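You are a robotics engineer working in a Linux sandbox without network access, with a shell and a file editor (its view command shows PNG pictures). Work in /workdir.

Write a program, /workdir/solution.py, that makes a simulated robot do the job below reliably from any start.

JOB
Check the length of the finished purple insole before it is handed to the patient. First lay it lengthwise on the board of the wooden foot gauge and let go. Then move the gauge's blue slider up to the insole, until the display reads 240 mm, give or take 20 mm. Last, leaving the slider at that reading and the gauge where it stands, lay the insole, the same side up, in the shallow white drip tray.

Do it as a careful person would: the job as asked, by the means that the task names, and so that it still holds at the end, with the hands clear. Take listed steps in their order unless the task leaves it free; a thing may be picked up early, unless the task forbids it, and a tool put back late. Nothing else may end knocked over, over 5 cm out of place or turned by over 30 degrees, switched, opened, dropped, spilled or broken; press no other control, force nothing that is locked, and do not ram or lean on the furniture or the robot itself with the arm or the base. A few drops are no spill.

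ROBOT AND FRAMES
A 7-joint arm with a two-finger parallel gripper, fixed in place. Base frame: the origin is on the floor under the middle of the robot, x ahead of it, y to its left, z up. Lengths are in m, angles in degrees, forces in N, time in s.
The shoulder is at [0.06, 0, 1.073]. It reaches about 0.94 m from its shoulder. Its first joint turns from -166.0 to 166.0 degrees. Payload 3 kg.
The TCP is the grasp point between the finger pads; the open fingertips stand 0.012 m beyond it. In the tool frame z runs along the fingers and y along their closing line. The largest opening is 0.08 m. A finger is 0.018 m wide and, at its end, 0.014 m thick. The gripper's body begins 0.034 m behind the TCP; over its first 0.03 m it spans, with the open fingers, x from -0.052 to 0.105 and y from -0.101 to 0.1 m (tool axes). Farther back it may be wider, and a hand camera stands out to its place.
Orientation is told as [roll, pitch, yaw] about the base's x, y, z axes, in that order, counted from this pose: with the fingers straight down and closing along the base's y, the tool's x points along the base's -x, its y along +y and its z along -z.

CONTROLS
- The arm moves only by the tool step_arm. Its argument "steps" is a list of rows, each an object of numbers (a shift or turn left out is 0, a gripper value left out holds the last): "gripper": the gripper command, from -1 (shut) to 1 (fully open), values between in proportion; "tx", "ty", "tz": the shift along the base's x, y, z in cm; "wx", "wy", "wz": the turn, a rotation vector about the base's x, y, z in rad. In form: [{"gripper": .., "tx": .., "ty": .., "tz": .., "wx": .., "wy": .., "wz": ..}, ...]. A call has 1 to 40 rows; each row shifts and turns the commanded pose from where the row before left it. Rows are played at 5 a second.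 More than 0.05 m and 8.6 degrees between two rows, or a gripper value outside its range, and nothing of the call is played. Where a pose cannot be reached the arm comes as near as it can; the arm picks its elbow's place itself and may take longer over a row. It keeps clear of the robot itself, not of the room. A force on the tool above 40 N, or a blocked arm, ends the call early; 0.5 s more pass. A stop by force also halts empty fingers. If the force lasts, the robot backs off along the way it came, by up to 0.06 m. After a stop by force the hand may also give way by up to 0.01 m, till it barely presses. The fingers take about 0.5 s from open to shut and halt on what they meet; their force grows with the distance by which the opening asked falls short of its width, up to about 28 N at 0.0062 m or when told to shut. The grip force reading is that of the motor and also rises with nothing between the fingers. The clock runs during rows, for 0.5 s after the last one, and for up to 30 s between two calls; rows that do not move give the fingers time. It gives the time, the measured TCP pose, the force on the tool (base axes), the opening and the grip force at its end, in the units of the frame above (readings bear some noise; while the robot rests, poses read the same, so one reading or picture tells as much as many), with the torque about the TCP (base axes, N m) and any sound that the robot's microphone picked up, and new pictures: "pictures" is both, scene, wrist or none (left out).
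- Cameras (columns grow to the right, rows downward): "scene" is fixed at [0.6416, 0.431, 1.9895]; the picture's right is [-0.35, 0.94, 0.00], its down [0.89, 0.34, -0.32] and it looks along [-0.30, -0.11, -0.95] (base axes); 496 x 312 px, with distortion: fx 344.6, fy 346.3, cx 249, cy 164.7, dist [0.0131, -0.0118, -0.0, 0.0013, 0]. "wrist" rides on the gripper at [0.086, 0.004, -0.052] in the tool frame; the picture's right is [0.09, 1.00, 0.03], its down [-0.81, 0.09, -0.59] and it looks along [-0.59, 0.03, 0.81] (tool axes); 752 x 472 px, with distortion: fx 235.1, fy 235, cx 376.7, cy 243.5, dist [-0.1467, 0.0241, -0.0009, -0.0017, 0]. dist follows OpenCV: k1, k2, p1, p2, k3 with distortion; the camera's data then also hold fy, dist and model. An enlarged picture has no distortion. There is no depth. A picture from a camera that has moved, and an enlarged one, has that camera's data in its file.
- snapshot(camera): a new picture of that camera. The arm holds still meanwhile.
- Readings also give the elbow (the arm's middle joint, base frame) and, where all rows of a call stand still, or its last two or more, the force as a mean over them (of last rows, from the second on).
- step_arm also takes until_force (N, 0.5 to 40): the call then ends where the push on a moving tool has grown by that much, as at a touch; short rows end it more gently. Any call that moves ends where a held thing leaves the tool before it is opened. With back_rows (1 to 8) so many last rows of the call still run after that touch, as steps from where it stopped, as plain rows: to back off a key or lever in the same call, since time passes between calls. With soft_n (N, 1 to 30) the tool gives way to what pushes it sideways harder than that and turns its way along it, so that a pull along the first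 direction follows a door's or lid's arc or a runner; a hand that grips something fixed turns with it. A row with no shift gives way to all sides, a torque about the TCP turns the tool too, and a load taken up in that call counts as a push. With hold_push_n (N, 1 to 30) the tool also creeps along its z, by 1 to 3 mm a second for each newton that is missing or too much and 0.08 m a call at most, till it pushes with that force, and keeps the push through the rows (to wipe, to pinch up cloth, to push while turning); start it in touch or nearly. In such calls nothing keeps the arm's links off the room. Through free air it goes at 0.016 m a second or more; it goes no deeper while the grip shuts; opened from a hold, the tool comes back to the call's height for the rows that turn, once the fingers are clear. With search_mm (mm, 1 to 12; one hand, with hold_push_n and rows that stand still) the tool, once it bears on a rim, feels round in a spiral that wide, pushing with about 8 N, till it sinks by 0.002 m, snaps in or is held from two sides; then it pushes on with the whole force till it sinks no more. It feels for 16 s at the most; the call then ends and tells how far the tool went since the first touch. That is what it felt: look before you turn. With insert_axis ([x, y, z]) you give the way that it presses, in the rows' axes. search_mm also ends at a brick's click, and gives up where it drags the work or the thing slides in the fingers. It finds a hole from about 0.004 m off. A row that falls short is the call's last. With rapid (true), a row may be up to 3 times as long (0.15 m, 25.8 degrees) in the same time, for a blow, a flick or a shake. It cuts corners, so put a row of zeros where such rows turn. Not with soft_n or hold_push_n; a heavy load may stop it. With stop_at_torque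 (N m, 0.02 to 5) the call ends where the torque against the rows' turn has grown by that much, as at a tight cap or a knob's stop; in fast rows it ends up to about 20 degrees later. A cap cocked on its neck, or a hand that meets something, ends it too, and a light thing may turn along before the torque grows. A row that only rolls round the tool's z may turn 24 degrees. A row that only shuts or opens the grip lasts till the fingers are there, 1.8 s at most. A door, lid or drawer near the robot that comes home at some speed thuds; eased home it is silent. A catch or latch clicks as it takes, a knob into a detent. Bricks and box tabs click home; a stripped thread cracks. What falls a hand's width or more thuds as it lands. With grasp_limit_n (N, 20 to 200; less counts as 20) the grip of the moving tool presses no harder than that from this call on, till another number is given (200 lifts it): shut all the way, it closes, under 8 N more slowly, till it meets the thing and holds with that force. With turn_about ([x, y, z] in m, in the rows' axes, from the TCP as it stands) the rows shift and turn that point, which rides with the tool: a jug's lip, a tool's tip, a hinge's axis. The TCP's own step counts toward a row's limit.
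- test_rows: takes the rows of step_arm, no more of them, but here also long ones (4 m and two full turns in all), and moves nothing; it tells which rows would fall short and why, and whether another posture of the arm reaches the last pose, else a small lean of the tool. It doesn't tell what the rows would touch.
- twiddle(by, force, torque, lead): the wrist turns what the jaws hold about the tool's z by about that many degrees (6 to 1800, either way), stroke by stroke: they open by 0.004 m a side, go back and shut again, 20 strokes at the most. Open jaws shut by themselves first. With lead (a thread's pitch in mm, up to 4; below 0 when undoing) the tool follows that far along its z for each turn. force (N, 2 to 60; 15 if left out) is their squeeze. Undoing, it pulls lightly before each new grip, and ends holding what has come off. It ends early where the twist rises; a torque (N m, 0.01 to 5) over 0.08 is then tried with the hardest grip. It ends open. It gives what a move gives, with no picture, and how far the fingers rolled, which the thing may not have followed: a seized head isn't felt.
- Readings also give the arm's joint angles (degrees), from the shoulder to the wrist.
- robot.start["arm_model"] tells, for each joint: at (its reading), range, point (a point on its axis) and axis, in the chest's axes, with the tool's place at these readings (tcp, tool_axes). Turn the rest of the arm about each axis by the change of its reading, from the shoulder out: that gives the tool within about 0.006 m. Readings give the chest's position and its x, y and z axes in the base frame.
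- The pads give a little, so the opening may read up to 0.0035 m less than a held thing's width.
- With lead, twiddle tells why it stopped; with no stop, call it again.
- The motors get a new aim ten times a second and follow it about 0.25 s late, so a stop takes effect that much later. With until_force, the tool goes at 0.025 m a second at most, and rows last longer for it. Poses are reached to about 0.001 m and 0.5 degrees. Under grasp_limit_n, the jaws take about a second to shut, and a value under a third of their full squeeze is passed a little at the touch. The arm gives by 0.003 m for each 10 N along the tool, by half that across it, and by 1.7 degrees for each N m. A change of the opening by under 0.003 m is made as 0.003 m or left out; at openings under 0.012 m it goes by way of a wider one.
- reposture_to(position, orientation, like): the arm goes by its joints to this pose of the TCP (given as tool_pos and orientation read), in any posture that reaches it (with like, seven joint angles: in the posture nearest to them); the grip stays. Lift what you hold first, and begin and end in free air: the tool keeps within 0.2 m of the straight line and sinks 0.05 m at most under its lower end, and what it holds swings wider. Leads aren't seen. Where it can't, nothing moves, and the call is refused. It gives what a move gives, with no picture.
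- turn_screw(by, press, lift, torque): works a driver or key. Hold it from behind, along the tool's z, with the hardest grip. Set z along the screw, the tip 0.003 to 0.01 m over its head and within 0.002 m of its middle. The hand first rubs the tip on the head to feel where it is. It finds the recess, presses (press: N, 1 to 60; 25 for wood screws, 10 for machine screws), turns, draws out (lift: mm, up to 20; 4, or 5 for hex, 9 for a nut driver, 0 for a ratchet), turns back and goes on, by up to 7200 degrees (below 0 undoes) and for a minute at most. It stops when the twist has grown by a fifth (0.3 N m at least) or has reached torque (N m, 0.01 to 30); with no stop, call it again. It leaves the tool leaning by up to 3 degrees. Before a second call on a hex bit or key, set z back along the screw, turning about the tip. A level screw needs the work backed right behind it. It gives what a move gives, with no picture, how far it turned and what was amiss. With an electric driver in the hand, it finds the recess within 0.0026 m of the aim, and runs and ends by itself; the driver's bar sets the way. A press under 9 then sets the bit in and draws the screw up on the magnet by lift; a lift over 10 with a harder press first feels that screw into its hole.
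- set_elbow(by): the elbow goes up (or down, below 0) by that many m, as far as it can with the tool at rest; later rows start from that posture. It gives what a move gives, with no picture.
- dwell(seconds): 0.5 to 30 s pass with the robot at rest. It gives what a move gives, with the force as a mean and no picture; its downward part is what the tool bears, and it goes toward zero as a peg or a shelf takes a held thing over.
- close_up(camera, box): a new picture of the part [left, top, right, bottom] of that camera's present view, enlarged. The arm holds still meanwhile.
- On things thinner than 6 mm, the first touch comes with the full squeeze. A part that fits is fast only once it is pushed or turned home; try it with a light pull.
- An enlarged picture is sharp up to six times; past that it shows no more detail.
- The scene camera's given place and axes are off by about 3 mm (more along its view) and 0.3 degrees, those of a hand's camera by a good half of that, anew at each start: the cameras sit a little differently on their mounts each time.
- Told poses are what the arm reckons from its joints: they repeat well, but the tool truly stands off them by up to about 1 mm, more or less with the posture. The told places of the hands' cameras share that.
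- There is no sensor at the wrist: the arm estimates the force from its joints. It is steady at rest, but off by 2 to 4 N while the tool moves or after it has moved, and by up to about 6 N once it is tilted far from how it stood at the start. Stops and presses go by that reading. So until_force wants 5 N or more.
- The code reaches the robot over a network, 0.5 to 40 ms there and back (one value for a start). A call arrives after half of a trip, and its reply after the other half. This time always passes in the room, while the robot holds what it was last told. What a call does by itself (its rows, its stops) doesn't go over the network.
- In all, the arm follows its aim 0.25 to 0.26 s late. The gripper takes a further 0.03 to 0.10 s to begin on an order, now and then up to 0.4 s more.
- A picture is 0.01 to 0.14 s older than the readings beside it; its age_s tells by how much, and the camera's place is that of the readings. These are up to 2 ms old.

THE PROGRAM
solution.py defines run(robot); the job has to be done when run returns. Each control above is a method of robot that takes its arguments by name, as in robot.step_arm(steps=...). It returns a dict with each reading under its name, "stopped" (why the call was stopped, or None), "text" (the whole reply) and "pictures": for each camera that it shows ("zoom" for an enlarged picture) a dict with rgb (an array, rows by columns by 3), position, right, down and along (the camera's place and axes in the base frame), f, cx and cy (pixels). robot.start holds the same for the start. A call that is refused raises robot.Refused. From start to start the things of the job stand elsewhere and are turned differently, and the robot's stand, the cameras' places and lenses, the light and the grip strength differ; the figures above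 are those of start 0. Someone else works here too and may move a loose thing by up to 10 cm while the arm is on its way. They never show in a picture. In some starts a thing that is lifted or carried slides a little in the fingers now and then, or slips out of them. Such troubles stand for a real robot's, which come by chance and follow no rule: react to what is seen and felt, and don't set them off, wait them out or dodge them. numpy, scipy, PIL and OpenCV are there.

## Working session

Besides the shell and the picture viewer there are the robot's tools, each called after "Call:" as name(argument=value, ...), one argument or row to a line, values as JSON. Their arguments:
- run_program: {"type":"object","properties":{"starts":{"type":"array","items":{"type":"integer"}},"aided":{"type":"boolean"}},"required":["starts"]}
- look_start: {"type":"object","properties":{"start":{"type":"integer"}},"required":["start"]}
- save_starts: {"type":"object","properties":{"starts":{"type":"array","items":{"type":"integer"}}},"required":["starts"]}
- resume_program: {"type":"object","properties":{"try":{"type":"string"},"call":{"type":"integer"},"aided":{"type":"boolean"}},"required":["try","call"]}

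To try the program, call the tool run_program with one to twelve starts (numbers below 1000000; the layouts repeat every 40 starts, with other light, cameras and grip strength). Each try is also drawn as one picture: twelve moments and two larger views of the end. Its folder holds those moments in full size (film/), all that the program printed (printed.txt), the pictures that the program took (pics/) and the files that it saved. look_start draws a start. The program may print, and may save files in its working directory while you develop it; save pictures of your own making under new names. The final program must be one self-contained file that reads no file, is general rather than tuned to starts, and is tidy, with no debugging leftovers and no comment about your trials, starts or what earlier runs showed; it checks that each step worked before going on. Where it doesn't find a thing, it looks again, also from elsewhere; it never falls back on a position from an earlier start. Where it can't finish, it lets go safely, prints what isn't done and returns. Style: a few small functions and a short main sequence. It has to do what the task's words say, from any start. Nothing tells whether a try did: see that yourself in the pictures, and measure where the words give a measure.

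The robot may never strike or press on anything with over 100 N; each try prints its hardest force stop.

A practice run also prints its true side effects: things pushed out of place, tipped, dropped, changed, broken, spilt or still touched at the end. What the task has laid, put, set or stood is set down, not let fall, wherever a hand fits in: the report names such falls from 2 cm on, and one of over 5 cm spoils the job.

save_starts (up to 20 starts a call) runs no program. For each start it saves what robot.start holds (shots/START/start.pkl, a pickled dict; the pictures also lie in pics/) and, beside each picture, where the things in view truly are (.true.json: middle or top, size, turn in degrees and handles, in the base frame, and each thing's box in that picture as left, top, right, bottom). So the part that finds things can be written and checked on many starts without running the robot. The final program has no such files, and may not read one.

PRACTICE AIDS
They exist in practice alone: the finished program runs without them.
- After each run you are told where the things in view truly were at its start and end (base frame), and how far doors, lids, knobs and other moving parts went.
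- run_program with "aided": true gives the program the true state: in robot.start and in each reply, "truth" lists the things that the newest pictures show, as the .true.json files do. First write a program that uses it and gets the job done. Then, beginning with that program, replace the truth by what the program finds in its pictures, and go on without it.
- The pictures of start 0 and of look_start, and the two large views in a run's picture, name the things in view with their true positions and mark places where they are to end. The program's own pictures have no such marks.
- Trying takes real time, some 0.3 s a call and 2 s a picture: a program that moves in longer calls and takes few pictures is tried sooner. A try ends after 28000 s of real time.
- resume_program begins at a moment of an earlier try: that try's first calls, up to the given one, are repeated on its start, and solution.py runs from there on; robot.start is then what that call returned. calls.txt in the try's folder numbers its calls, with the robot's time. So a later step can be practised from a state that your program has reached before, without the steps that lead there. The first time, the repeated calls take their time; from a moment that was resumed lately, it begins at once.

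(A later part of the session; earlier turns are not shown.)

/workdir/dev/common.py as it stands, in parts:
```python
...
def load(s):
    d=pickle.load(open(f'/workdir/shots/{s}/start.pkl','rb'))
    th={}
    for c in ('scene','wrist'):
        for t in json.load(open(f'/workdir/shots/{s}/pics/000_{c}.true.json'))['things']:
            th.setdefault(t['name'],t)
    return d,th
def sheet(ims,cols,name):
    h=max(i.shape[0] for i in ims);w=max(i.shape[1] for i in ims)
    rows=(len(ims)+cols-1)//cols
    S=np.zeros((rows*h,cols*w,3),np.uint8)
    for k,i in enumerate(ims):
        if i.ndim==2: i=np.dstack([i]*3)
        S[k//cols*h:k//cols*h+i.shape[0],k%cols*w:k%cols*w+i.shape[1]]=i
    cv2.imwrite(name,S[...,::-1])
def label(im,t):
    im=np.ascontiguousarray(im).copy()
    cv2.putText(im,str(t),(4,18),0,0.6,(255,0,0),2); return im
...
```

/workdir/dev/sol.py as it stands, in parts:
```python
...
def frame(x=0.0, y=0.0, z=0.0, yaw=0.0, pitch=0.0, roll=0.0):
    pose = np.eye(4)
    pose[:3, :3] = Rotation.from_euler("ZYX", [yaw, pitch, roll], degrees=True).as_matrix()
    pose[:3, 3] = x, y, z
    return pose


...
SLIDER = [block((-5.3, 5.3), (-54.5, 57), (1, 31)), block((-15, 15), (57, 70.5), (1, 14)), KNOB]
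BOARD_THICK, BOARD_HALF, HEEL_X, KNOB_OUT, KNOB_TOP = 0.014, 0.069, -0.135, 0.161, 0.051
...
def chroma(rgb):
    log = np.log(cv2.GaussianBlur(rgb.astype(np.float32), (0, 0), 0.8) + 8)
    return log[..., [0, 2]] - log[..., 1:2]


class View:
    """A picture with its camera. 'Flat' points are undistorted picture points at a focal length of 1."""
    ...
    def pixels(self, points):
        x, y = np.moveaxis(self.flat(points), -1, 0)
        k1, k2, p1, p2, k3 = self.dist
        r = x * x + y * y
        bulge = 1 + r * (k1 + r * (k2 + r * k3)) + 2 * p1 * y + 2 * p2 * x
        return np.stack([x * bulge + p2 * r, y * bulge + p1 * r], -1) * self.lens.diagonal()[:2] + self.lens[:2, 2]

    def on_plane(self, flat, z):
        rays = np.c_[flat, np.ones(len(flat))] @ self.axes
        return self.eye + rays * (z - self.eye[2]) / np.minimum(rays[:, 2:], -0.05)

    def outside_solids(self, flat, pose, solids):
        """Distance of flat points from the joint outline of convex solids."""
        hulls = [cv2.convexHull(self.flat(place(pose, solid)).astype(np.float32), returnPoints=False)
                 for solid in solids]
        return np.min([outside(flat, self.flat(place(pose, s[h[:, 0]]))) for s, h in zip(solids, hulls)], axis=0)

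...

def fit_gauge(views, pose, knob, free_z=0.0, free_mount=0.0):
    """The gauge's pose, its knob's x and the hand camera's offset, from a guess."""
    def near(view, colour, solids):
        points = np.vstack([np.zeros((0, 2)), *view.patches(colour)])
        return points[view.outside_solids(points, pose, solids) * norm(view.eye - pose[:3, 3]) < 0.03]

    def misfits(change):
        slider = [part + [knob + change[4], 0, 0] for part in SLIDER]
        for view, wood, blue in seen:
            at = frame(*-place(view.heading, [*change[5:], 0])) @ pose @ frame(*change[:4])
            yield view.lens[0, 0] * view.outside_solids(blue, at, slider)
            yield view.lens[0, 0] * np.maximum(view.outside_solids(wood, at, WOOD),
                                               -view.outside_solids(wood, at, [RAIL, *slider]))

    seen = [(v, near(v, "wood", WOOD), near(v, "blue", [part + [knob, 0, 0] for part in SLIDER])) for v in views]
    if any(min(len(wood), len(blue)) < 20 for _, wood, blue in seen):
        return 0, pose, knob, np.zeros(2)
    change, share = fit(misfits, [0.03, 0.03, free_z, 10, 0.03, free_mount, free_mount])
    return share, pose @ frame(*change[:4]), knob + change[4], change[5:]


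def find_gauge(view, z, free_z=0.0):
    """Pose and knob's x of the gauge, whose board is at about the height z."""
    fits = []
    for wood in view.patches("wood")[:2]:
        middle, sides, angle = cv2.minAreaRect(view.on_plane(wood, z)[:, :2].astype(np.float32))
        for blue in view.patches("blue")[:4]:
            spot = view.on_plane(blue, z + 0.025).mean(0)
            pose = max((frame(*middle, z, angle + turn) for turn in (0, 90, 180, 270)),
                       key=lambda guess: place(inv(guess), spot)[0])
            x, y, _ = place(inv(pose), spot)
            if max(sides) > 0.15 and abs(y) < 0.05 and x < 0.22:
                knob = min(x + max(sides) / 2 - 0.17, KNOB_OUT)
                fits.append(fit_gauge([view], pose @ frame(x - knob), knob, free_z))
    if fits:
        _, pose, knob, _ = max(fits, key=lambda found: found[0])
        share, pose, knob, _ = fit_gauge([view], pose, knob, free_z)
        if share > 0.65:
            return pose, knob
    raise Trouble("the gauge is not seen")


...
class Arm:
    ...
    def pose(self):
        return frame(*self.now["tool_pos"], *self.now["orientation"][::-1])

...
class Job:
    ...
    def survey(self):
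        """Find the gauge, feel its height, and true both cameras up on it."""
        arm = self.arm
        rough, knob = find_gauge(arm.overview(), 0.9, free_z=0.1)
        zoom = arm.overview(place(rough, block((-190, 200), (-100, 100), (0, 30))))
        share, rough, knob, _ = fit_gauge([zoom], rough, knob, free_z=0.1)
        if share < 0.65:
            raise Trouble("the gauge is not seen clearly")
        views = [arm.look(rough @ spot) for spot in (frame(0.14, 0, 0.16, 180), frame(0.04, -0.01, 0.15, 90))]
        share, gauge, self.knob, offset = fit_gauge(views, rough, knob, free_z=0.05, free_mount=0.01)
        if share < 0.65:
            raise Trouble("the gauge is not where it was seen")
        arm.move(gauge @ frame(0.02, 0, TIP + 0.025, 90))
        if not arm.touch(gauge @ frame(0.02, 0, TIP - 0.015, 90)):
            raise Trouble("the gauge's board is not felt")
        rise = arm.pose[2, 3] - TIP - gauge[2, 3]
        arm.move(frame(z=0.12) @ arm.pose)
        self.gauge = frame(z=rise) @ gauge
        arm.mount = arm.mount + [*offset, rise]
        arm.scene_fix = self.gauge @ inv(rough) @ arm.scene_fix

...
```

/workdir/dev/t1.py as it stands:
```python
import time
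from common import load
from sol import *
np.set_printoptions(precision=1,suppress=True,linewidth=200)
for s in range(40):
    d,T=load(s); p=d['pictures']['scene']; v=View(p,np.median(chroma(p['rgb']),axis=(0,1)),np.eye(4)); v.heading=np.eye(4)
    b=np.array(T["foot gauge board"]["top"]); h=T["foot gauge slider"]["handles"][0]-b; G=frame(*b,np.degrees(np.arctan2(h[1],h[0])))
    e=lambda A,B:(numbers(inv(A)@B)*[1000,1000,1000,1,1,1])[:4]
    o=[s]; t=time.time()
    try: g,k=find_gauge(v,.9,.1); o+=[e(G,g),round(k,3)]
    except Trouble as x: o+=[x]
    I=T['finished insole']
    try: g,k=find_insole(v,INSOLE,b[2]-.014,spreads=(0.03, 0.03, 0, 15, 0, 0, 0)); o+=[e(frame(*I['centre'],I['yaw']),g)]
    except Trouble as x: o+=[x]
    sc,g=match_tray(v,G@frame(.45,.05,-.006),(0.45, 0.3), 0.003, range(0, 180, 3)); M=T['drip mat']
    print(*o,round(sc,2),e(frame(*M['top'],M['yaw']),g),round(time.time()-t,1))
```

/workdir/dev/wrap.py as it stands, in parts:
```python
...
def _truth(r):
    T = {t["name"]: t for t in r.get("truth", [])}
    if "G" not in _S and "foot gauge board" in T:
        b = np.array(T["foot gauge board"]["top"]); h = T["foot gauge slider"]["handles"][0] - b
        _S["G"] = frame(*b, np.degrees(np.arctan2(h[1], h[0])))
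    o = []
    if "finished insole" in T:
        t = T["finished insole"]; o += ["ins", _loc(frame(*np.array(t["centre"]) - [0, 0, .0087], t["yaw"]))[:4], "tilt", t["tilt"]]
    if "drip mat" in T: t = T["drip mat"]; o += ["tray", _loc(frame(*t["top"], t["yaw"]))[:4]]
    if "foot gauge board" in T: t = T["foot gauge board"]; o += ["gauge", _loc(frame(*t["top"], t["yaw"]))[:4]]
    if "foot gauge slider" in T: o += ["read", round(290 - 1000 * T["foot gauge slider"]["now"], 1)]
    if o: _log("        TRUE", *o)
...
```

```bash
cd /workdir/dev; python3 - <<'E'
s=open('sol.py').read()
s=s.replace('''        points = np.vstack([np.zeros((0, 2)), *view.patches(colour)])
        return points[view.outside_solids(points, pose, solids) * norm(view.eye - pose[:3, 3]) < 0.03]
''','''        reach = 0.02 / norm(view.eye - pose[:3, 3])
        patches = [p for p in view.patches(colour) if np.median(view.outside_solids(p, pose, solids)) < reach]
        return np.vstack([np.zeros((0, 2)), *patches])
''')
s=s.replace('''                knob = min(x + max(sides) / 2 - 0.17, KNOB_OUT)
                fits.append(fit_gauge([view], pose @ frame(x - knob), knob, free_z))''','''                fits.append(fit_gauge([view], pose, x, free_z))''')
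open('sol.py','w').write(s)
E
python3 t1.py | cut -c1-40 | paste - - - ; cd ..; cat dev/sol.py dev/wrap.py > solution.py
```

```text
0 [-34.7 -19.8 -55.5   0.3] 0.178 [-0.6 	1 [-4.4  8.9 -6.8 -0.4] 0.162 [ 1.1  8.4	2 [-18.  -14.2 -63.4   0. ] 0.184 [ 2.1 
3 [-20.  -12.  -45.8  -0.3] 0.177 [-2.6 	4 [ 6.1  1.7  2.5 -0.5] 0.161 [ 7.1 -0. 	5 [12.9 -3.6 27.5 -0.4] 0.154 [ 3.8 -1.2
6 [-74.4 -13.2 -99.7  -1.5] 0.201 [ 3.  	7 [-81.1 -12.9 -82.9   0.1] 0.202 [-4.6 	8 [-31.4 -13.4 -76.2   0.3] 0.187 [ 2.5 
9 [-33.7  -0.5 -61.1  -0.2] 0.179 [-0.6 	10 [-27.3 -15.5 -71.7   0.2] 0.183 [ 4.2	11 [-25.2  -0.7 -53.6   0.7] 0.174 [ 2.8
12 [-18.   -7.2 -71.9   1.3] 0.185 [ 1.2	13 [-20.   -9.4 -51.5   0. ] 0.178 [-2.4	14 [ 4.1 -1.2 16.4 -0.2] 0.157 [-1.9 -0.
15 [-4.1 -3.2 -2.6 -0. ] 0.16 [-3.1 -1.1	16 [12.9 -0.2 15.9 -0.4] 0.154 [ 1.4  1.	17 [-38.6  -7.8 -61.9  -0.5] 0.179 [-1. 
18 [ 2.3 -2.5  2.6  0.1] 0.161 [ 2.4  0.	19 [-24.3  -9.  -26.1  -0.3] 0.17 [-3.  	20 [-34.4  -2.3 -60.6  -0.1] 0.179 [-2.6
21 [-26.3 -12.4 -79.4   0.2] 0.186 [ 0.3	22 [-15.9  -8.2 -35.2  -0.5] 0.172 [ 7. 	23 [-10.3  -5.9  -7.1  -0.4] 0.162 [-6.1
24 [ -2.3  -3.9 -13.8  -0.4] 0.162 [ 3.1	25 [-4.  -9.3  9.6  0.4] 0.16 [-4.2 -7.3	26 [-35.8  -8.  -55.2   0.3] 0.18 [ 7.6 
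27 [-2.4 -0.7  1.1  0.2] 0.162 [-1.8  1.	28 [ -8.2 -21.4 -78.   -0.3] 0.185 [-6.4	29 [-40.  -12.4 -50.5  -0. ] 0.176 [-2.9
30 [18.7  0.8 23.2 -0.5] 0.155 [ 6.   0.	31 the gauge is not seen the insole is n	32 [-19.5  -0.6 -57.6   0.5] 0.183 [-2. 
33 [12.7 -6.8  8.6 -0.2] 0.156 [ 6.8 -6.	34 [ 1.7 -2.  -0.3  0.3] 0.16 [ 1.7  0. 	35 [-24.9 -15.2 -35.8  -0.4] 0.172 [ 2. 
36 [ -1.1  -8.4 -16.5   0.3] 0.167 [ 6.1	37 [-1.8  5.3  2.3  0. ] 0.161 [-0.9  6.	38 [ -78.5  -29.  -102.7   -0.2] 0.204 [
39 [-3.7 -1.3 -1.9  0.2] 0.162 [-0.8  0.		
```

```bash
cd /workdir/dev; cat > t2.py <<'E'
from common import load, sheet, label
from sol import *
ims=[]
for s in (0,2,6,7,8,9,21,28,31,38,5,30):
    d,T=load(s); p=d['pictures']['scene']; v=View(p,np.median(chroma(p['rgb']),axis=(0,1)),np.eye(4))
    c=v.pixels(np.array(T["foot gauge board"]["top"])); k=2.4
    M=np.array([[k,0,190-k*c[0]],[0,k,170-k*c[1]]]); im=cv2.warpAffine(v.rgb,M,(380,340))
    for col,cc in(('wood',(255,0,0)),('blue',(0,255,0))):
        for q in v.patches(col):
            for x in v.pixels(v.on_plane(q,.9))*k+M[:,2]: cv2.circle(im,tuple(x.round().astype(int).tolist()),1,cc,-1)
    ims.append(label(im,s))
sheet(ims,4,'a.png')
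E
python3 t2.py
```

```text
(no output)
```

View /workdir/dev/a.png

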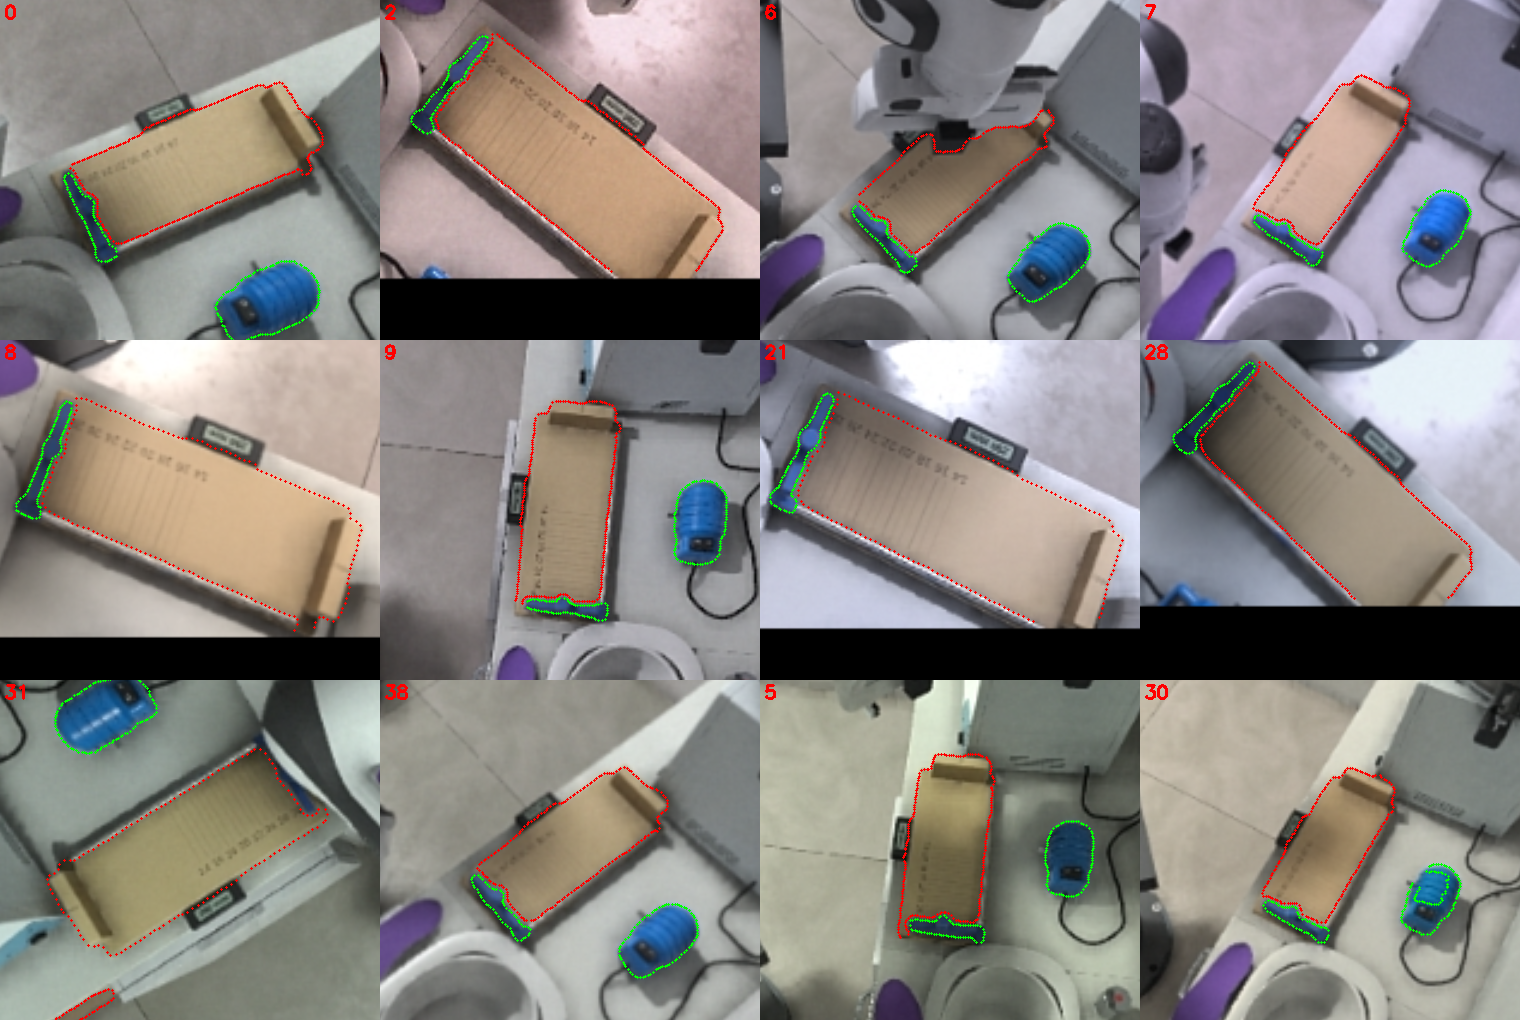

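```bash
cd /workdir/dev; python3 - <<'E'
s=open('sol.py').read()
s=s.replace("def fit_gauge(views, pose, knob, free_z=0.0, free_mount=0.0):","def fit_gauge(views, pose, knob, free_z=0.0, free_knob=0.03, free_mount=0.0):")
s=s.replace("slider = [part + [knob + change[4], 0, 0] for part in SLIDER]","slider = [part + [min(knob + change[4], KNOB_OUT), 0, 0] for part in SLIDER]")
s=s.replace("[0.03, 0.03, free_z, 10, 0.03, free_mount, free_mount]","[0.03, 0.03, free_z, 10, free_knob, free_mount, free_mount]")
s=s.replace("frame(*change[:4]), knob + change[4], change[5:]","frame(*change[:4]), min(knob + change[4], KNOB_OUT - 1e-6), change[5:]")
s=s.replace("fit_gauge([view], pose, x, free_z))","fit_gauge([view], pose, min(x, KNOB_OUT - 0.005), free_z))")
s=s.replace("        arm.scene_fix = self.gauge @ inv(rough)","        rough = fit_gauge([zoom], rough, self.knob, free_z=0.1, free_knob=0)[1]\n        arm.scene_fix = self.gauge @ inv(rough)")
open('sol.py','w').write(s)
E
python3 t1.py | cut -c1-34 | paste - - - -; cd ..; cat dev/sol.py dev/wrap.py > solution.py
```

```text
0 the gauge is not seen [-0.6 -1.7	1 [-2.3  9.  -3.1 -0.4] 0.161 [ 1.	2 [ 0.8 -0.4  7.1 -0.1] 0.161 [ 2.	3 [ 1.9  4.  17.9 -0.4] 0.158 [-2.
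4 [ 6.1  1.7  2.5 -0.5] 0.161 [ 7.	5 [12.  -3.5 27.1 -0.4] 0.155 [ 3.	6 the gauge is not seen [ 3.   2.6	7 the gauge is not seen [-4.6 -2.4
8 [-2.   1.5  4.   0. ] 0.161 [ 2.	9 [ 2.3 -2.3  7.8 -0.3] 0.158 [-0.	10 [ 1.8 -3.4 -2.3 -0.1] 0.161 [ 4	11 [ -2.8   4.  -18.3  -0.3] 0.161
12 [ 0.9  2.6  6.1 -0.2] 0.161 [ 1	13 [ 3.3 -0.5  7.4 -0.1] 0.16 [-2.	14 [ 4.1 -1.2 16.4 -0.2] 0.157 [-1	15 [-3.5 -3.1 -1.6 -0. ] 0.159 [-3
16 [12.9 -0.2 15.9 -0.4] 0.154 [ 1	17 [-3.   3.5 -1.5 -0.6] 0.16 [-1.	18 [ 2.5 -2.4  2.8  0.1] 0.161 [ 2	19 [13.1 -8.6 21.8 -0.6] 0.155 [-3
20 [ 1.9  1.3  2.5 -0.3] 0.16 [-2.	21 [-1.1  4.8 -1.5 -0.1] 0.161 [ 0	22 [15.7 -0.3 20.2 -0.6] 0.155 [ 7	23 the gauge is not seen [-6.1 -5.
24 [ -0.4  -3.5 -10.6  -0.4] 0.161	25 [-4.  -9.3  9.6  0.4] 0.16 [-4.	26 [-6.6  6.   6.   0. ] 0.161 [ 7	27 [-1.3 -0.8  4.   0.2] 0.161 [-1
28 [ 9.3 -7.7 -3.6 -0.6] 0.161 [-6	29 [ 3.8 -3.   6.9 -0.3] 0.156 [-2	30 the gauge is not seen [ 6.   0.	31 the gauge is not seen the insol
32 [-3.6  2.   8.9  0.2] 0.161 [-2	33 the gauge is not seen [ 6.8 -6.	34 [ 1.7 -2.  -0.3  0.3] 0.16 [ 1.	35 [12.3 -7.3 20.6 -0.5] 0.155 [ 2
36 [ 5.  -8.3 -0.8  0.3] 0.161 [ 6	37 the gauge is not seen [-0.9  6.	38 the gauge is not seen [ 1.3 -1.	39 [-2.2 -1.2  0.9  0.2] 0.161 [-0
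```

Call:
run_program(
  starts=[1,5,12],
  aided=true,
)

```text
start 1: the program ran to its end; ended at 108 s after 75 calls; force stops 0; side effects: none; picture: runs/007_start1/film.png
truly, at the start (base frame, m): finished insole middle [0.584, 0.25, 0.931], turned -50.0 degrees; foot gauge board top [0.41, 0.547, 0.936], turned -50.0 degrees; foot gauge slider middle [0.518, 0.428, 0.955], slid to 0.0 (shut 0.0, open 0.13); drip mat top [0.832, 0.094, 0.926], turned 47.0 degrees; foot gauge middle [0.404, 0.53, 0.952], turned -50.0 degrees; pot autoclave start button middle [0.274, 0.703, 0.962], slid to -0.0 (shut 0.0, open 0.003); pot autoclave latch middle [0.427, 0.741, 1.264], turned to 0.0 degrees (shut 0.0, open 90.0); air pump power switch middle [0.593, 0.64, 0.984], turned to -10.0 degrees (shut -10.0, open 10.0)
truly, at the end (base frame, m): finished insole middle [0.588, 0.254, 0.931], turned -51.0 degrees; foot gauge board top [0.41, 0.547, 0.936], turned -50.0 degrees; foot gauge slider middle [0.518, 0.428, 0.955], slid to 0.0 (shut 0.0, open 0.13); drip mat top [0.832, 0.094, 0.926], turned 47.0 degrees; drip tray middle [0.832, 0.094, 0.926], turned 47.0 degrees; cotton jar middle [0.928, 0.299, 0.994], turned -50.0 degrees; cold tap middle [0.893, 0.403, 0.959], turned to 0.0 degrees (shut 0.0, open 120.0); hot tap middle [0.787, 0.532, 0.959], turned to 0.0 degrees (shut 0.0, open 120.0); cotton jar lid middle [0.928, 0.299, 1.053], turned -50.0 degrees; foot gauge middle [0.404, 0.53, 0.952], turned -50.0 degrees; air pump power switch middle [0.593, 0.64, 0.984], turned to -10.0 degrees (shut -10.0, open 10.0); air pump middle [0.56, 0.665, 0.959], turned -50.0 degrees
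truly, parts that move: foot gauge slider slides from 0 (shut) to 130 (open) mm: 0 at the start, 0 to 0 on the way, 0 at the end; pot autoclave start button slides from 0 (shut) to 3 (open) mm: -0 at the start, -0 to -0 on the way, -0 at the end; pot autoclave latch turns from 0 (shut) to 90 (open) degrees: 0 at the start, 0 to 0 on the way, 0 at the end; air pump power switch turns from -10 (shut) to 10 (open) degrees: -10 at the start, -10 to -10 on the way, -10 at the end; hot tap turns from 0 (shut) to 120 (open) degrees: 0 at the start, 0 to 0 on the way, 0 at the end; cold tap turns from 0 (shut) to 120 (open) degrees: 0 at the start, 0 to 0 on the way, 0 at the end; pot autoclave lid turns from 0 (shut) to 95 (open) degrees: -0 at the start, -0 to -0 on the way, -0 at the end; drawer unit top drawer slides from 0 (shut) to 280 (open) mm: 0 at the start, 0 to 0 on the way, 0 at the end
Not done: lay_on_gauge no room for the fingers beside the insole

start 5: the program ran to its end; ended at 84 s after 51 calls; force stops 0; side effects: none; picture: runs/007_start5/film.png
truly, at the start (base frame, m): finished insole middle [0.5, 0.287, 0.934], turned 142.0 degrees; foot gauge board top [0.258, 0.565, 0.939], turned -41.0 degrees; foot gauge slider middle [0.383, 0.464, 0.958], slid to 0.0 (shut 0.0, open 0.13); drip mat top [0.751, 0.199, 0.929], turned 49.0 degrees; pot autoclave start button middle [0.099, 0.698, 0.965], slid to -0.0 (shut 0.0, open 0.003); pot autoclave latch middle [0.245, 0.759, 1.267], turned to 0.0 degrees (shut 0.0, open 90.0); foot gauge middle [0.255, 0.547, 0.955], turned -41.0 degrees; pot autoclave lid middle [0.107, 0.863, 1.243], turned to -0.0 degrees (shut 0.0, open 95.0); pot autoclave middle [0.119, 0.855, 1.078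], turned -37.0 degrees; air pump power switch middle [0.424, 0.685, 0.987], turned to -10.0 degrees (shut -10.0, open 10.0); air pump middle [0.388, 0.705, 0.962], turned -41.0 degrees; pot autoclave cord middle [0.36, 0.849, 0.978]; pot autoclave plug middle [0.416, 0.877, 1.125], turned -41.0 degrees
truly, at the end (base frame, m): finished insole middle [0.255, 0.574, 0.948], turned -40.0 degrees; foot gauge board top [0.258, 0.565, 0.939], turned -41.0 degrees; foot gauge slider middle [0.383, 0.464, 0.958], slid to 0.0 (shut 0.0, open 0.13); drip mat top [0.751, 0.199, 0.929], turned 49.0 degrees; foot gauge middle [0.255, 0.547, 0.955], turned -41.0 degrees; air pump power switch middle [0.424, 0.685, 0.987], turned to -10.0 degrees (shut -10.0, open 10.0); air pump middle [0.388, 0.705, 0.962], turned -41.0 degrees; pot autoclave start button middle [0.099, 0.698, 0.965], slid to -0.0 (shut 0.0, open 0.003); pot autoclave latch middle [0.245, 0.759, 1.267], turned to 0.0 degrees (shut 0.0, open 90.0); air pump cord middle [0.466, 0.747, 0.936]; pot autoclave cord middle [0.36, 0.849, 0.978]; pot autoclave plug middle [0.416, 0.877, 1.125], turned -41.0 degrees; air pump plug middle [0.416, 0.877, 1.025], turned -41.0 degrees; pot autoclave middle [0.119, 0.855, 1.078], turned -37.0 degrees; hot tap middle [0.633, 0.609, 0.961], turned to 0.0 degrees (shut 0.0, open 120.0); pot autoclave lid middle [0.107, 0.863, 1.243], turned to -0.0 degrees (shut 0.0, open 95.0)
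truly, parts that move: foot gauge slider slides from 0 (shut) to 130 (open) mm: 0 at the start, 0 to 0 on the way, 0 at the end; pot autoclave start button slides from 0 (shut) to 3 (open) mm: -0 at the start, -0 to -0 on the way, -0 at the end; pot autoclave latch turns from 0 (shut) to 90 (open) degrees: 0 at the start, 0 to 0 on the way, 0 at the end; pot autoclave lid turns from 0 (shut) to 95 (open) degrees: -0 at the start, -0 to -0 on the way, -0 at the end; air pump power switch turns from -10 (shut) to 10 (open) degrees: -10 at the start, -10 to -10 on the way, -10 at the end; hot tap turns from 0 (shut) to 120 (open) degrees: 0 at the start, 0 to 0 on the way, 0 at the end; cold tap turns from 0 (shut) to 120 (open) degrees: 0 at the start, 0 to 0 on the way, 0 at the end; drawer unit top drawer slides from 0 (shut) to 280 (open) mm: 0 at the start, 0 to 0 on the way, 0 at the end
Not done: lay_on_gauge the gauge is not seen

start 12: the program ran to its end; ended at 109 s after 74 calls; force stops 0; side effects: made insole is still touched; picture: runs/007_start12/film.png
truly, at the start (base frame, m): finished insole middle [0.355, 0.312, 0.935], turned -40.0 degrees; foot gauge board top [0.13, 0.573, 0.94], turned -40.0 degrees; foot gauge slider middle [0.258, 0.476, 0.958], slid to 0.0 (shut 0.0, open 0.13); drip mat top [0.644, 0.203, 0.93], turned 49.0 degrees; foot gauge middle [0.128, 0.555, 0.956], turned -40.0 degrees; air pump power switch middle [0.293, 0.697, 0.988], turned to -10.0 degrees (shut -10.0, open 10.0); air pump middle [0.257, 0.716, 0.963], turned -40.0 degrees
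truly, at the end (base frame, m): finished insole middle [0.111, 0.575, 0.949], turned -37.0 degrees; foot gauge board top [0.131, 0.574, 0.94], turned -40.0 degrees; foot gauge slider middle [0.218, 0.51, 0.958], slid to 0.0528 (shut 0.0, open 0.13); drip mat top [0.644, 0.203, 0.93], turned 49.0 degrees; foot gauge middle [0.129, 0.556, 0.956], turned -40.0 degrees; air pump middle [0.257, 0.716, 0.963], turned -40.0 degrees; air pump power switch middle [0.293, 0.697, 0.988], turned to -10.0 degrees (shut -10.0, open 10.0); pot autoclave cord middle [0.225, 0.86, 0.979]; pot autoclave middle [-0.017, 0.859, 1.079], turned -36.0 degrees; air pump cord middle [0.333, 0.76, 0.937]; hot tap middle [0.504, 0.626, 0.962], turned to 0.0 degrees (shut 0.0, open 120.0)
truly, parts that move: foot gauge slider slides from 0 (shut) to 130 (open) mm: 0 at the start, 0 to 52.9 on the way, 52.8 at the end; air pump power switch turns from -10 (shut) to 10 (open) degrees: -10 at the start, -10 to -10 on the way, -10 at the end; hot tap turns from 0 (shut) to 120 (open) degrees: 0 at the start, 0 to 0 on the way, 0 at the end; pot autoclave start button slides from 0 (shut) to 3 (open) mm: -0 at the start, -0 to -0 on the way, -0 at the end; cold tap turns from 0 (shut) to 120 (open) degrees: 0 at the start, 0 to 0 on the way, 0 at the end; drawer unit top drawer slides from 0 (shut) to 280 (open) mm: 0 at the start, 0 to 0 on the way, 0 at the end
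reading 0.2378644139449337
Not done: lay_in_tray the fingers missed the insole
```

```bash
cd /workdir; grep -v "== fit share" runs/007_start1/log.txt | sed 's/ tray .*//; s/: the force on.*//; s/j4.7.*touch/touch/; s/j4.7.*//' | head -62; echo; tail -12 runs/007_start5/log.txt; echo; tail -22 runs/007_start12/log.txt | sed 's/ tray .*//; s/: the force on.*//'
```

```text
        TRUE ins [339.4 -57.3 -13.7   0.1] tilt 0
>> survey
  #1 snapshot
        TRUE ins [339.4 -57.3 -13.7   0.1] tilt 0
     == fit_gauge 0 [-25.    3.8 -36.   87.4   0.    0. ] read 285.0 [0. 0.] 0.0s
     == fit_gauge 1.0 [-2.4  9.  -3.2 -0.4  0.   0. ] read 290.0 [0. 0.] 0.2s
     == fit_gauge 1.0 [-2.4  9.  -3.1 -0.4  0.   0. ] read 290.0 [0. 0.] 0.1s
  #2 close_up
        TRUE ins [339.4 -57.3 -13.7   0.1] tilt 0
     == fit_gauge 0.91 [-0.1 10.6  1.5 -0.4  0.   0. ] read 288.8 [0. 0.] 0.1s
  #3 t=4.9 [140.4   9.6 161.2 179.9   0.   -0.1] op 0.0799 F [0.5, -1.4, -0.5] 
  #4 t=5.6 [140.4   9.4 161.4 179.8   0.1  -0.2] op 0.0799 F [0.7, -1.4, -0.5] 
        TRUE ins [339.4 -57.3 -13.7   0.1] tilt 0
  #5 t=8.7 [ 39.7   1.7 151.4  89.5  -0.3   0.2] op 0.0799 F [1.1, -0.3, 0.3] 
  #6 t=9.4 [ 39.9   1.3 151.4  89.7  -0.3   0.2] op 0.0799 F [1.4, -0.7, 0.5] 
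        TRUE ins [339.4 -57.3 -13.7   0.1] tilt 0
     == fit_gauge 0.94 [-1.1  0.3 -0.9 -0.4  0.   0. ] read 290.0 [-1.6  2.8] 0.4s
  #7 t=11.2 [18.8  0.5 36.6 89.7  0.   0.1] op 0.0799 F [0.3, 0.3, 1.6] 
  #8 t=13.7 [19.3  0.1 13.2 89.7  0.1  0.1] op 0.0799 F [-1.2, 0.2, 1.6] touch stopped in row 10
  #9 t=14.8 [19.5  0.1 13.1 89.7  0.1  0. ] op 0.0799 F [-2.2, 0.7, 1.6] touch stopped in row 3
  #10 t=16.1 [ 19.2  -0.6 132.5  89.7   0.1   0. ] op 0.0799 F [0.7, -0.1, -1.1] 
     == fit_gauge 0.93 [-0.9 10.5  0.3 -0.4  0.   0. ] read 290.0 [0. 0.] 0.1s
     == survey mount [-1.6  2.8  2. ] [-1.1  0.3  1.1 -0.4  0.   0. ] 0.9s
>> lay_on_gauge
>> pick
>> locate_insole
  #11 snapshot
        TRUE ins [339.4 -57.3 -13.7   0.1] tilt 0
     == find_insole [340.4 -59.1 -12.9  -0.9   0.    0. ] 1.0 0.0s
  #12 t=19.3 [360.1 -58.6 138.1 179.1  -0.1   0. ] op 0.0799 F [0.4, 0.9, -0.2] 
  #13 t=20.0 [360.  -58.7 138.1 178.9   0.    0. ] op 0.0799 F [0.4, 0.7, -0.2] 
        TRUE ins [339.4 -57.3 -13.7   0.1] tilt 0
     == find_insole [339.8 -58.4 -13.3  -1.3  -1.   -2.6] 1.0 0.1s
  #14 t=21.2 [360.  -58.7 138.1 178.9   0.    0. ] op 0.0691 F [0.5, 0.9, -0.1] 
  #15 t=22.3 [288.8 -55.9  70.5 174.9  -8.8   2.5] op 0.0691 F [2.2, 0.0, -0.3] 
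  #16 t=26.0 [288.7 -58.   25.8 175.   -8.8   2.5] op 0.0691 F [1.7, 0.2, 1.5] touch  
  #17 t=26.7 [288.7 -58.   26.  175.   -8.8   2.5] op 0.0691 F [1.7, 0.2, 1.4] 
        TRUE ins [339.4 -57.3 -13.7   0.1] tilt 0
     == find_insole [337.7 -58.5 -13.3  -0.7  -0.9  -2.6] 1.0 0.0s
  #18 t=27.7 [286.9 -58.3  20.  175.5  -8.8   2.5] op 0.0691 F [0.2, -0.4, 0.7] touch  
  #19 t=29.2 [286.5 -58.3  11.9 175.5  -8.8   2.4] op 0.0689 F [1.4, -0.8, 0.1] touch stopped in row 5
  #20 t=30.4 [286.8 -58.1  11.7 175.7  -8.9   2.1] op 0.0689 F [0.4, -0.9, 0.4] touch stopped in row 3
>> ease_out
  #21 t=31.1 [287.  -59.1  41.  175.1  -9.    2.7] op 0.0691 F [1.9, 0.9, -2.7] 
  #22 t=32.4 [286.9 -58.7  41.1 175.1  -9.1   2.7] op 0.0 F [1.2, 0.0, -2.3] 
  #23 t=33.3 [342.4 -58.6  36.7 179.8   0.1   0.1] op 0.0 F [-0.9, 1.4, 0.2] 
  #24 t=36.2 [343.  -58.2   9.  179.2   0.2   0.1] op 0.0 F [0.7, 0.4, 0.5] touch stopped in row 12
  #25 t=37.2 [342.9 -58.4   8.9 179.2   0.1  -0.1] op 0.0 F [1.1, 0.8, 1.1] touch stopped in row 3
  #26 t=38.7 [342.8 -65.3   8.8 179.2   0.1  -0.3] op 0.0 F [1.8, 1.4, 2.5] 
  #27 t=39.6 [342.4 -66.7  66.9 179.2   0.1  -0.1] op 0.0 F [0.1, -0.3, -0.4] 
>> locate_insole
  #28 t=40.7 [358.4 -58.8 137.9 179.2   0.1  -0.1] op 0.0 F [1.6, 0.0, -1.6] 
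  #29 t=41.4 [358.2 -58.9 137.4 179.2   0.1  -0.1] op 0.0 F [1.5, 0.0, -1.8] 
        TRUE ins [338.6 -64.4 -13.7   0.1] tilt 0
     == find_insole [339.7 -65.6 -13.8  -1.1  -0.8  -4.1] 1.0 0.1s
  #30 t=42.9 [358.2 -58.9 137.4 179.2   0.1  -0.1] op 0.0686 F [1.6, 0.0, -1.6] 
  #31 t=44.0 [287.9 -60.1  69.5 175.1  -9.1   4.1] op 0.0686 F [3.6, -1.5, 1.4] 
  #32 t=47.5 [289.7 -63.   25.1 174.5  -8.8   4.3] op 0.0686 F [1.3, -1.4, 0.4] touch  
  #33 t=48.2 [289.6 -62.9  25.  174.5  -8.8   4.2] op 0.0686 F [1.3, -1.2, 0.6] 
        TRUE ins [338.6 -64.4 -13.7   0.1] tilt 0
     == find_insole [335.4 -65.5 -13.8  -1.1  -0.8  -4.1] 1.0 0.0s
  #34 t=49.4 [285.6 -64.   19.5 174.5  -8.8   4.2] op 0.0686 F [1.7, -0.2, 0.0] touch  

>> read_gauge
  #50 t=83.0 [ 39.1 -10.2 150.3  89.5   0.1  -0. ] op 0.0691 F [-1.3, -1.1, -0.8] j4/7 110.7 20.1   
  #51 t=83.7 [ 38.9 -10.3 150.4  89.8   0.1  -0.1] op 0.0691 F [-1.9, -0.7, -0.2] j4/7 110.7 19.9   
        TRUE ins [-8.2  4.8  0.3  1.2] tilt 0 tray [612.   49.6 -10.   90.2] gauge [0.  0.  0.  0.2] read 290.0
     == fit share 0.26 0.1s
     == fit_gauge 0.26 [-1.1 -0.2  0.8  0.   0.   0. ] read 263.9 [0. 0.] 0.1s
     == fit_gauge 0 [-20.1  -2.    0.8  85.3   0.    0. ] read 285.0 [0. 0.] 0.0s
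     == fit share 0.26 0.1s
     == fit_gauge 0.26 [-1.1 -0.2  0.8  0.   0.   0. ] read 263.9 [0. 0.] 0.1s
   !! read_gauge the gauge is not seen
   !! lay_on_gauge the gauge is not seen
PRINT Not done: lay_on_gauge the gauge is not seen

>> locate_insole
  #64 t=95.0 [   4.6    8.1  152.3 -179.6   -0.1    0. ] op 0.0395 F [-0.3, -1.3, 1.4] j4/7 109.2 -58.1   
  #65 t=95.7 [   4.6    8.2  152.3 -179.9   -0.2   -0.1] op 0.0395 F [-0.2, -1.9, 0.1] j4/7 109.3 -57.8   
        TRUE ins [-14.8   8.5   0.3   1.7] tilt 0
     == fit share 0.55 0.1s
     == fit share 1.0 0.0s
     == find_insole [-14.1   8.4   1.3   0.2   0.3  -1.9] 1.0 0.1s
  #66 t=97.0 [   4.6    8.2  152.3 -179.9   -0.2   -0.1] op 0.0685 F [-0.2, -2.0, 0.0] j4/7 109.3 -57.8   
  #67 t=98.3 [-63.3   9.3  86.1 176.3  -9.8   1.9] op 0.0685 F [-0.8, -0.3, 0.9] j4/7 110.3 -55.9   
  #68 t=102.0 [-63.8   7.   41.8 176.4 -10.4   1.9] op 0.0685 F [0.4, -1.4, 0.8] j4/7 113.4 -57.8 touch  
  #69 t=102.7 [-63.8   7.   41.8 176.4 -10.4   2. ] op 0.0685 F [0.5, -1.4, 0.7] j4/7 113.4 -57.8   
        TRUE ins [-14.8   8.5   0.3   1.7] tilt 0
     == fit share 0.79 0.0s
     == find_insole [-15.6   7.2   1.4  -0.2   0.3  -1.9] 1.0 0.0s
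  #70 t=103.7 [-65.2   5.9  35.4 175.9 -10.3   2. ] op 0.0685 F [0.4, -1.6, 2.0] j4/7 113.8 -57.2 touch  
  #71 t=106.2 [-65.6   6.1  15.7 175.8  -9.9   1.8] op 0.0685 F [-1.0, -0.2, 2.4] j4/7 114.3 -56.8 touch stopped in row 9
  #72 t=107.3 [-65.3   6.3  15.6 176.1 -10.2   1.6] op 0.0685 F [0.5, -0.9, 2.1] j4/7 114.6 -57.3 touch stopped in row 2
  #73 t=108.0 [-65.3   6.3  15.6 176.1 -10.2   1.6] op 0.0685 F [0.6, -0.4, 1.6] j4/7 114.6 -57.3   
  #74 t=109.4 [-65.2   6.3  18.3 176.   -9.8   2. ] op 0.0274 F [-0.4, -1.7, 3.9] j4/7 114.1 -57.1   
   !! pick the fingers missed the insole
   !! lay_in_tray the fingers missed the insole
PRINT Not done: lay_in_tray the fingers missed the insole
```

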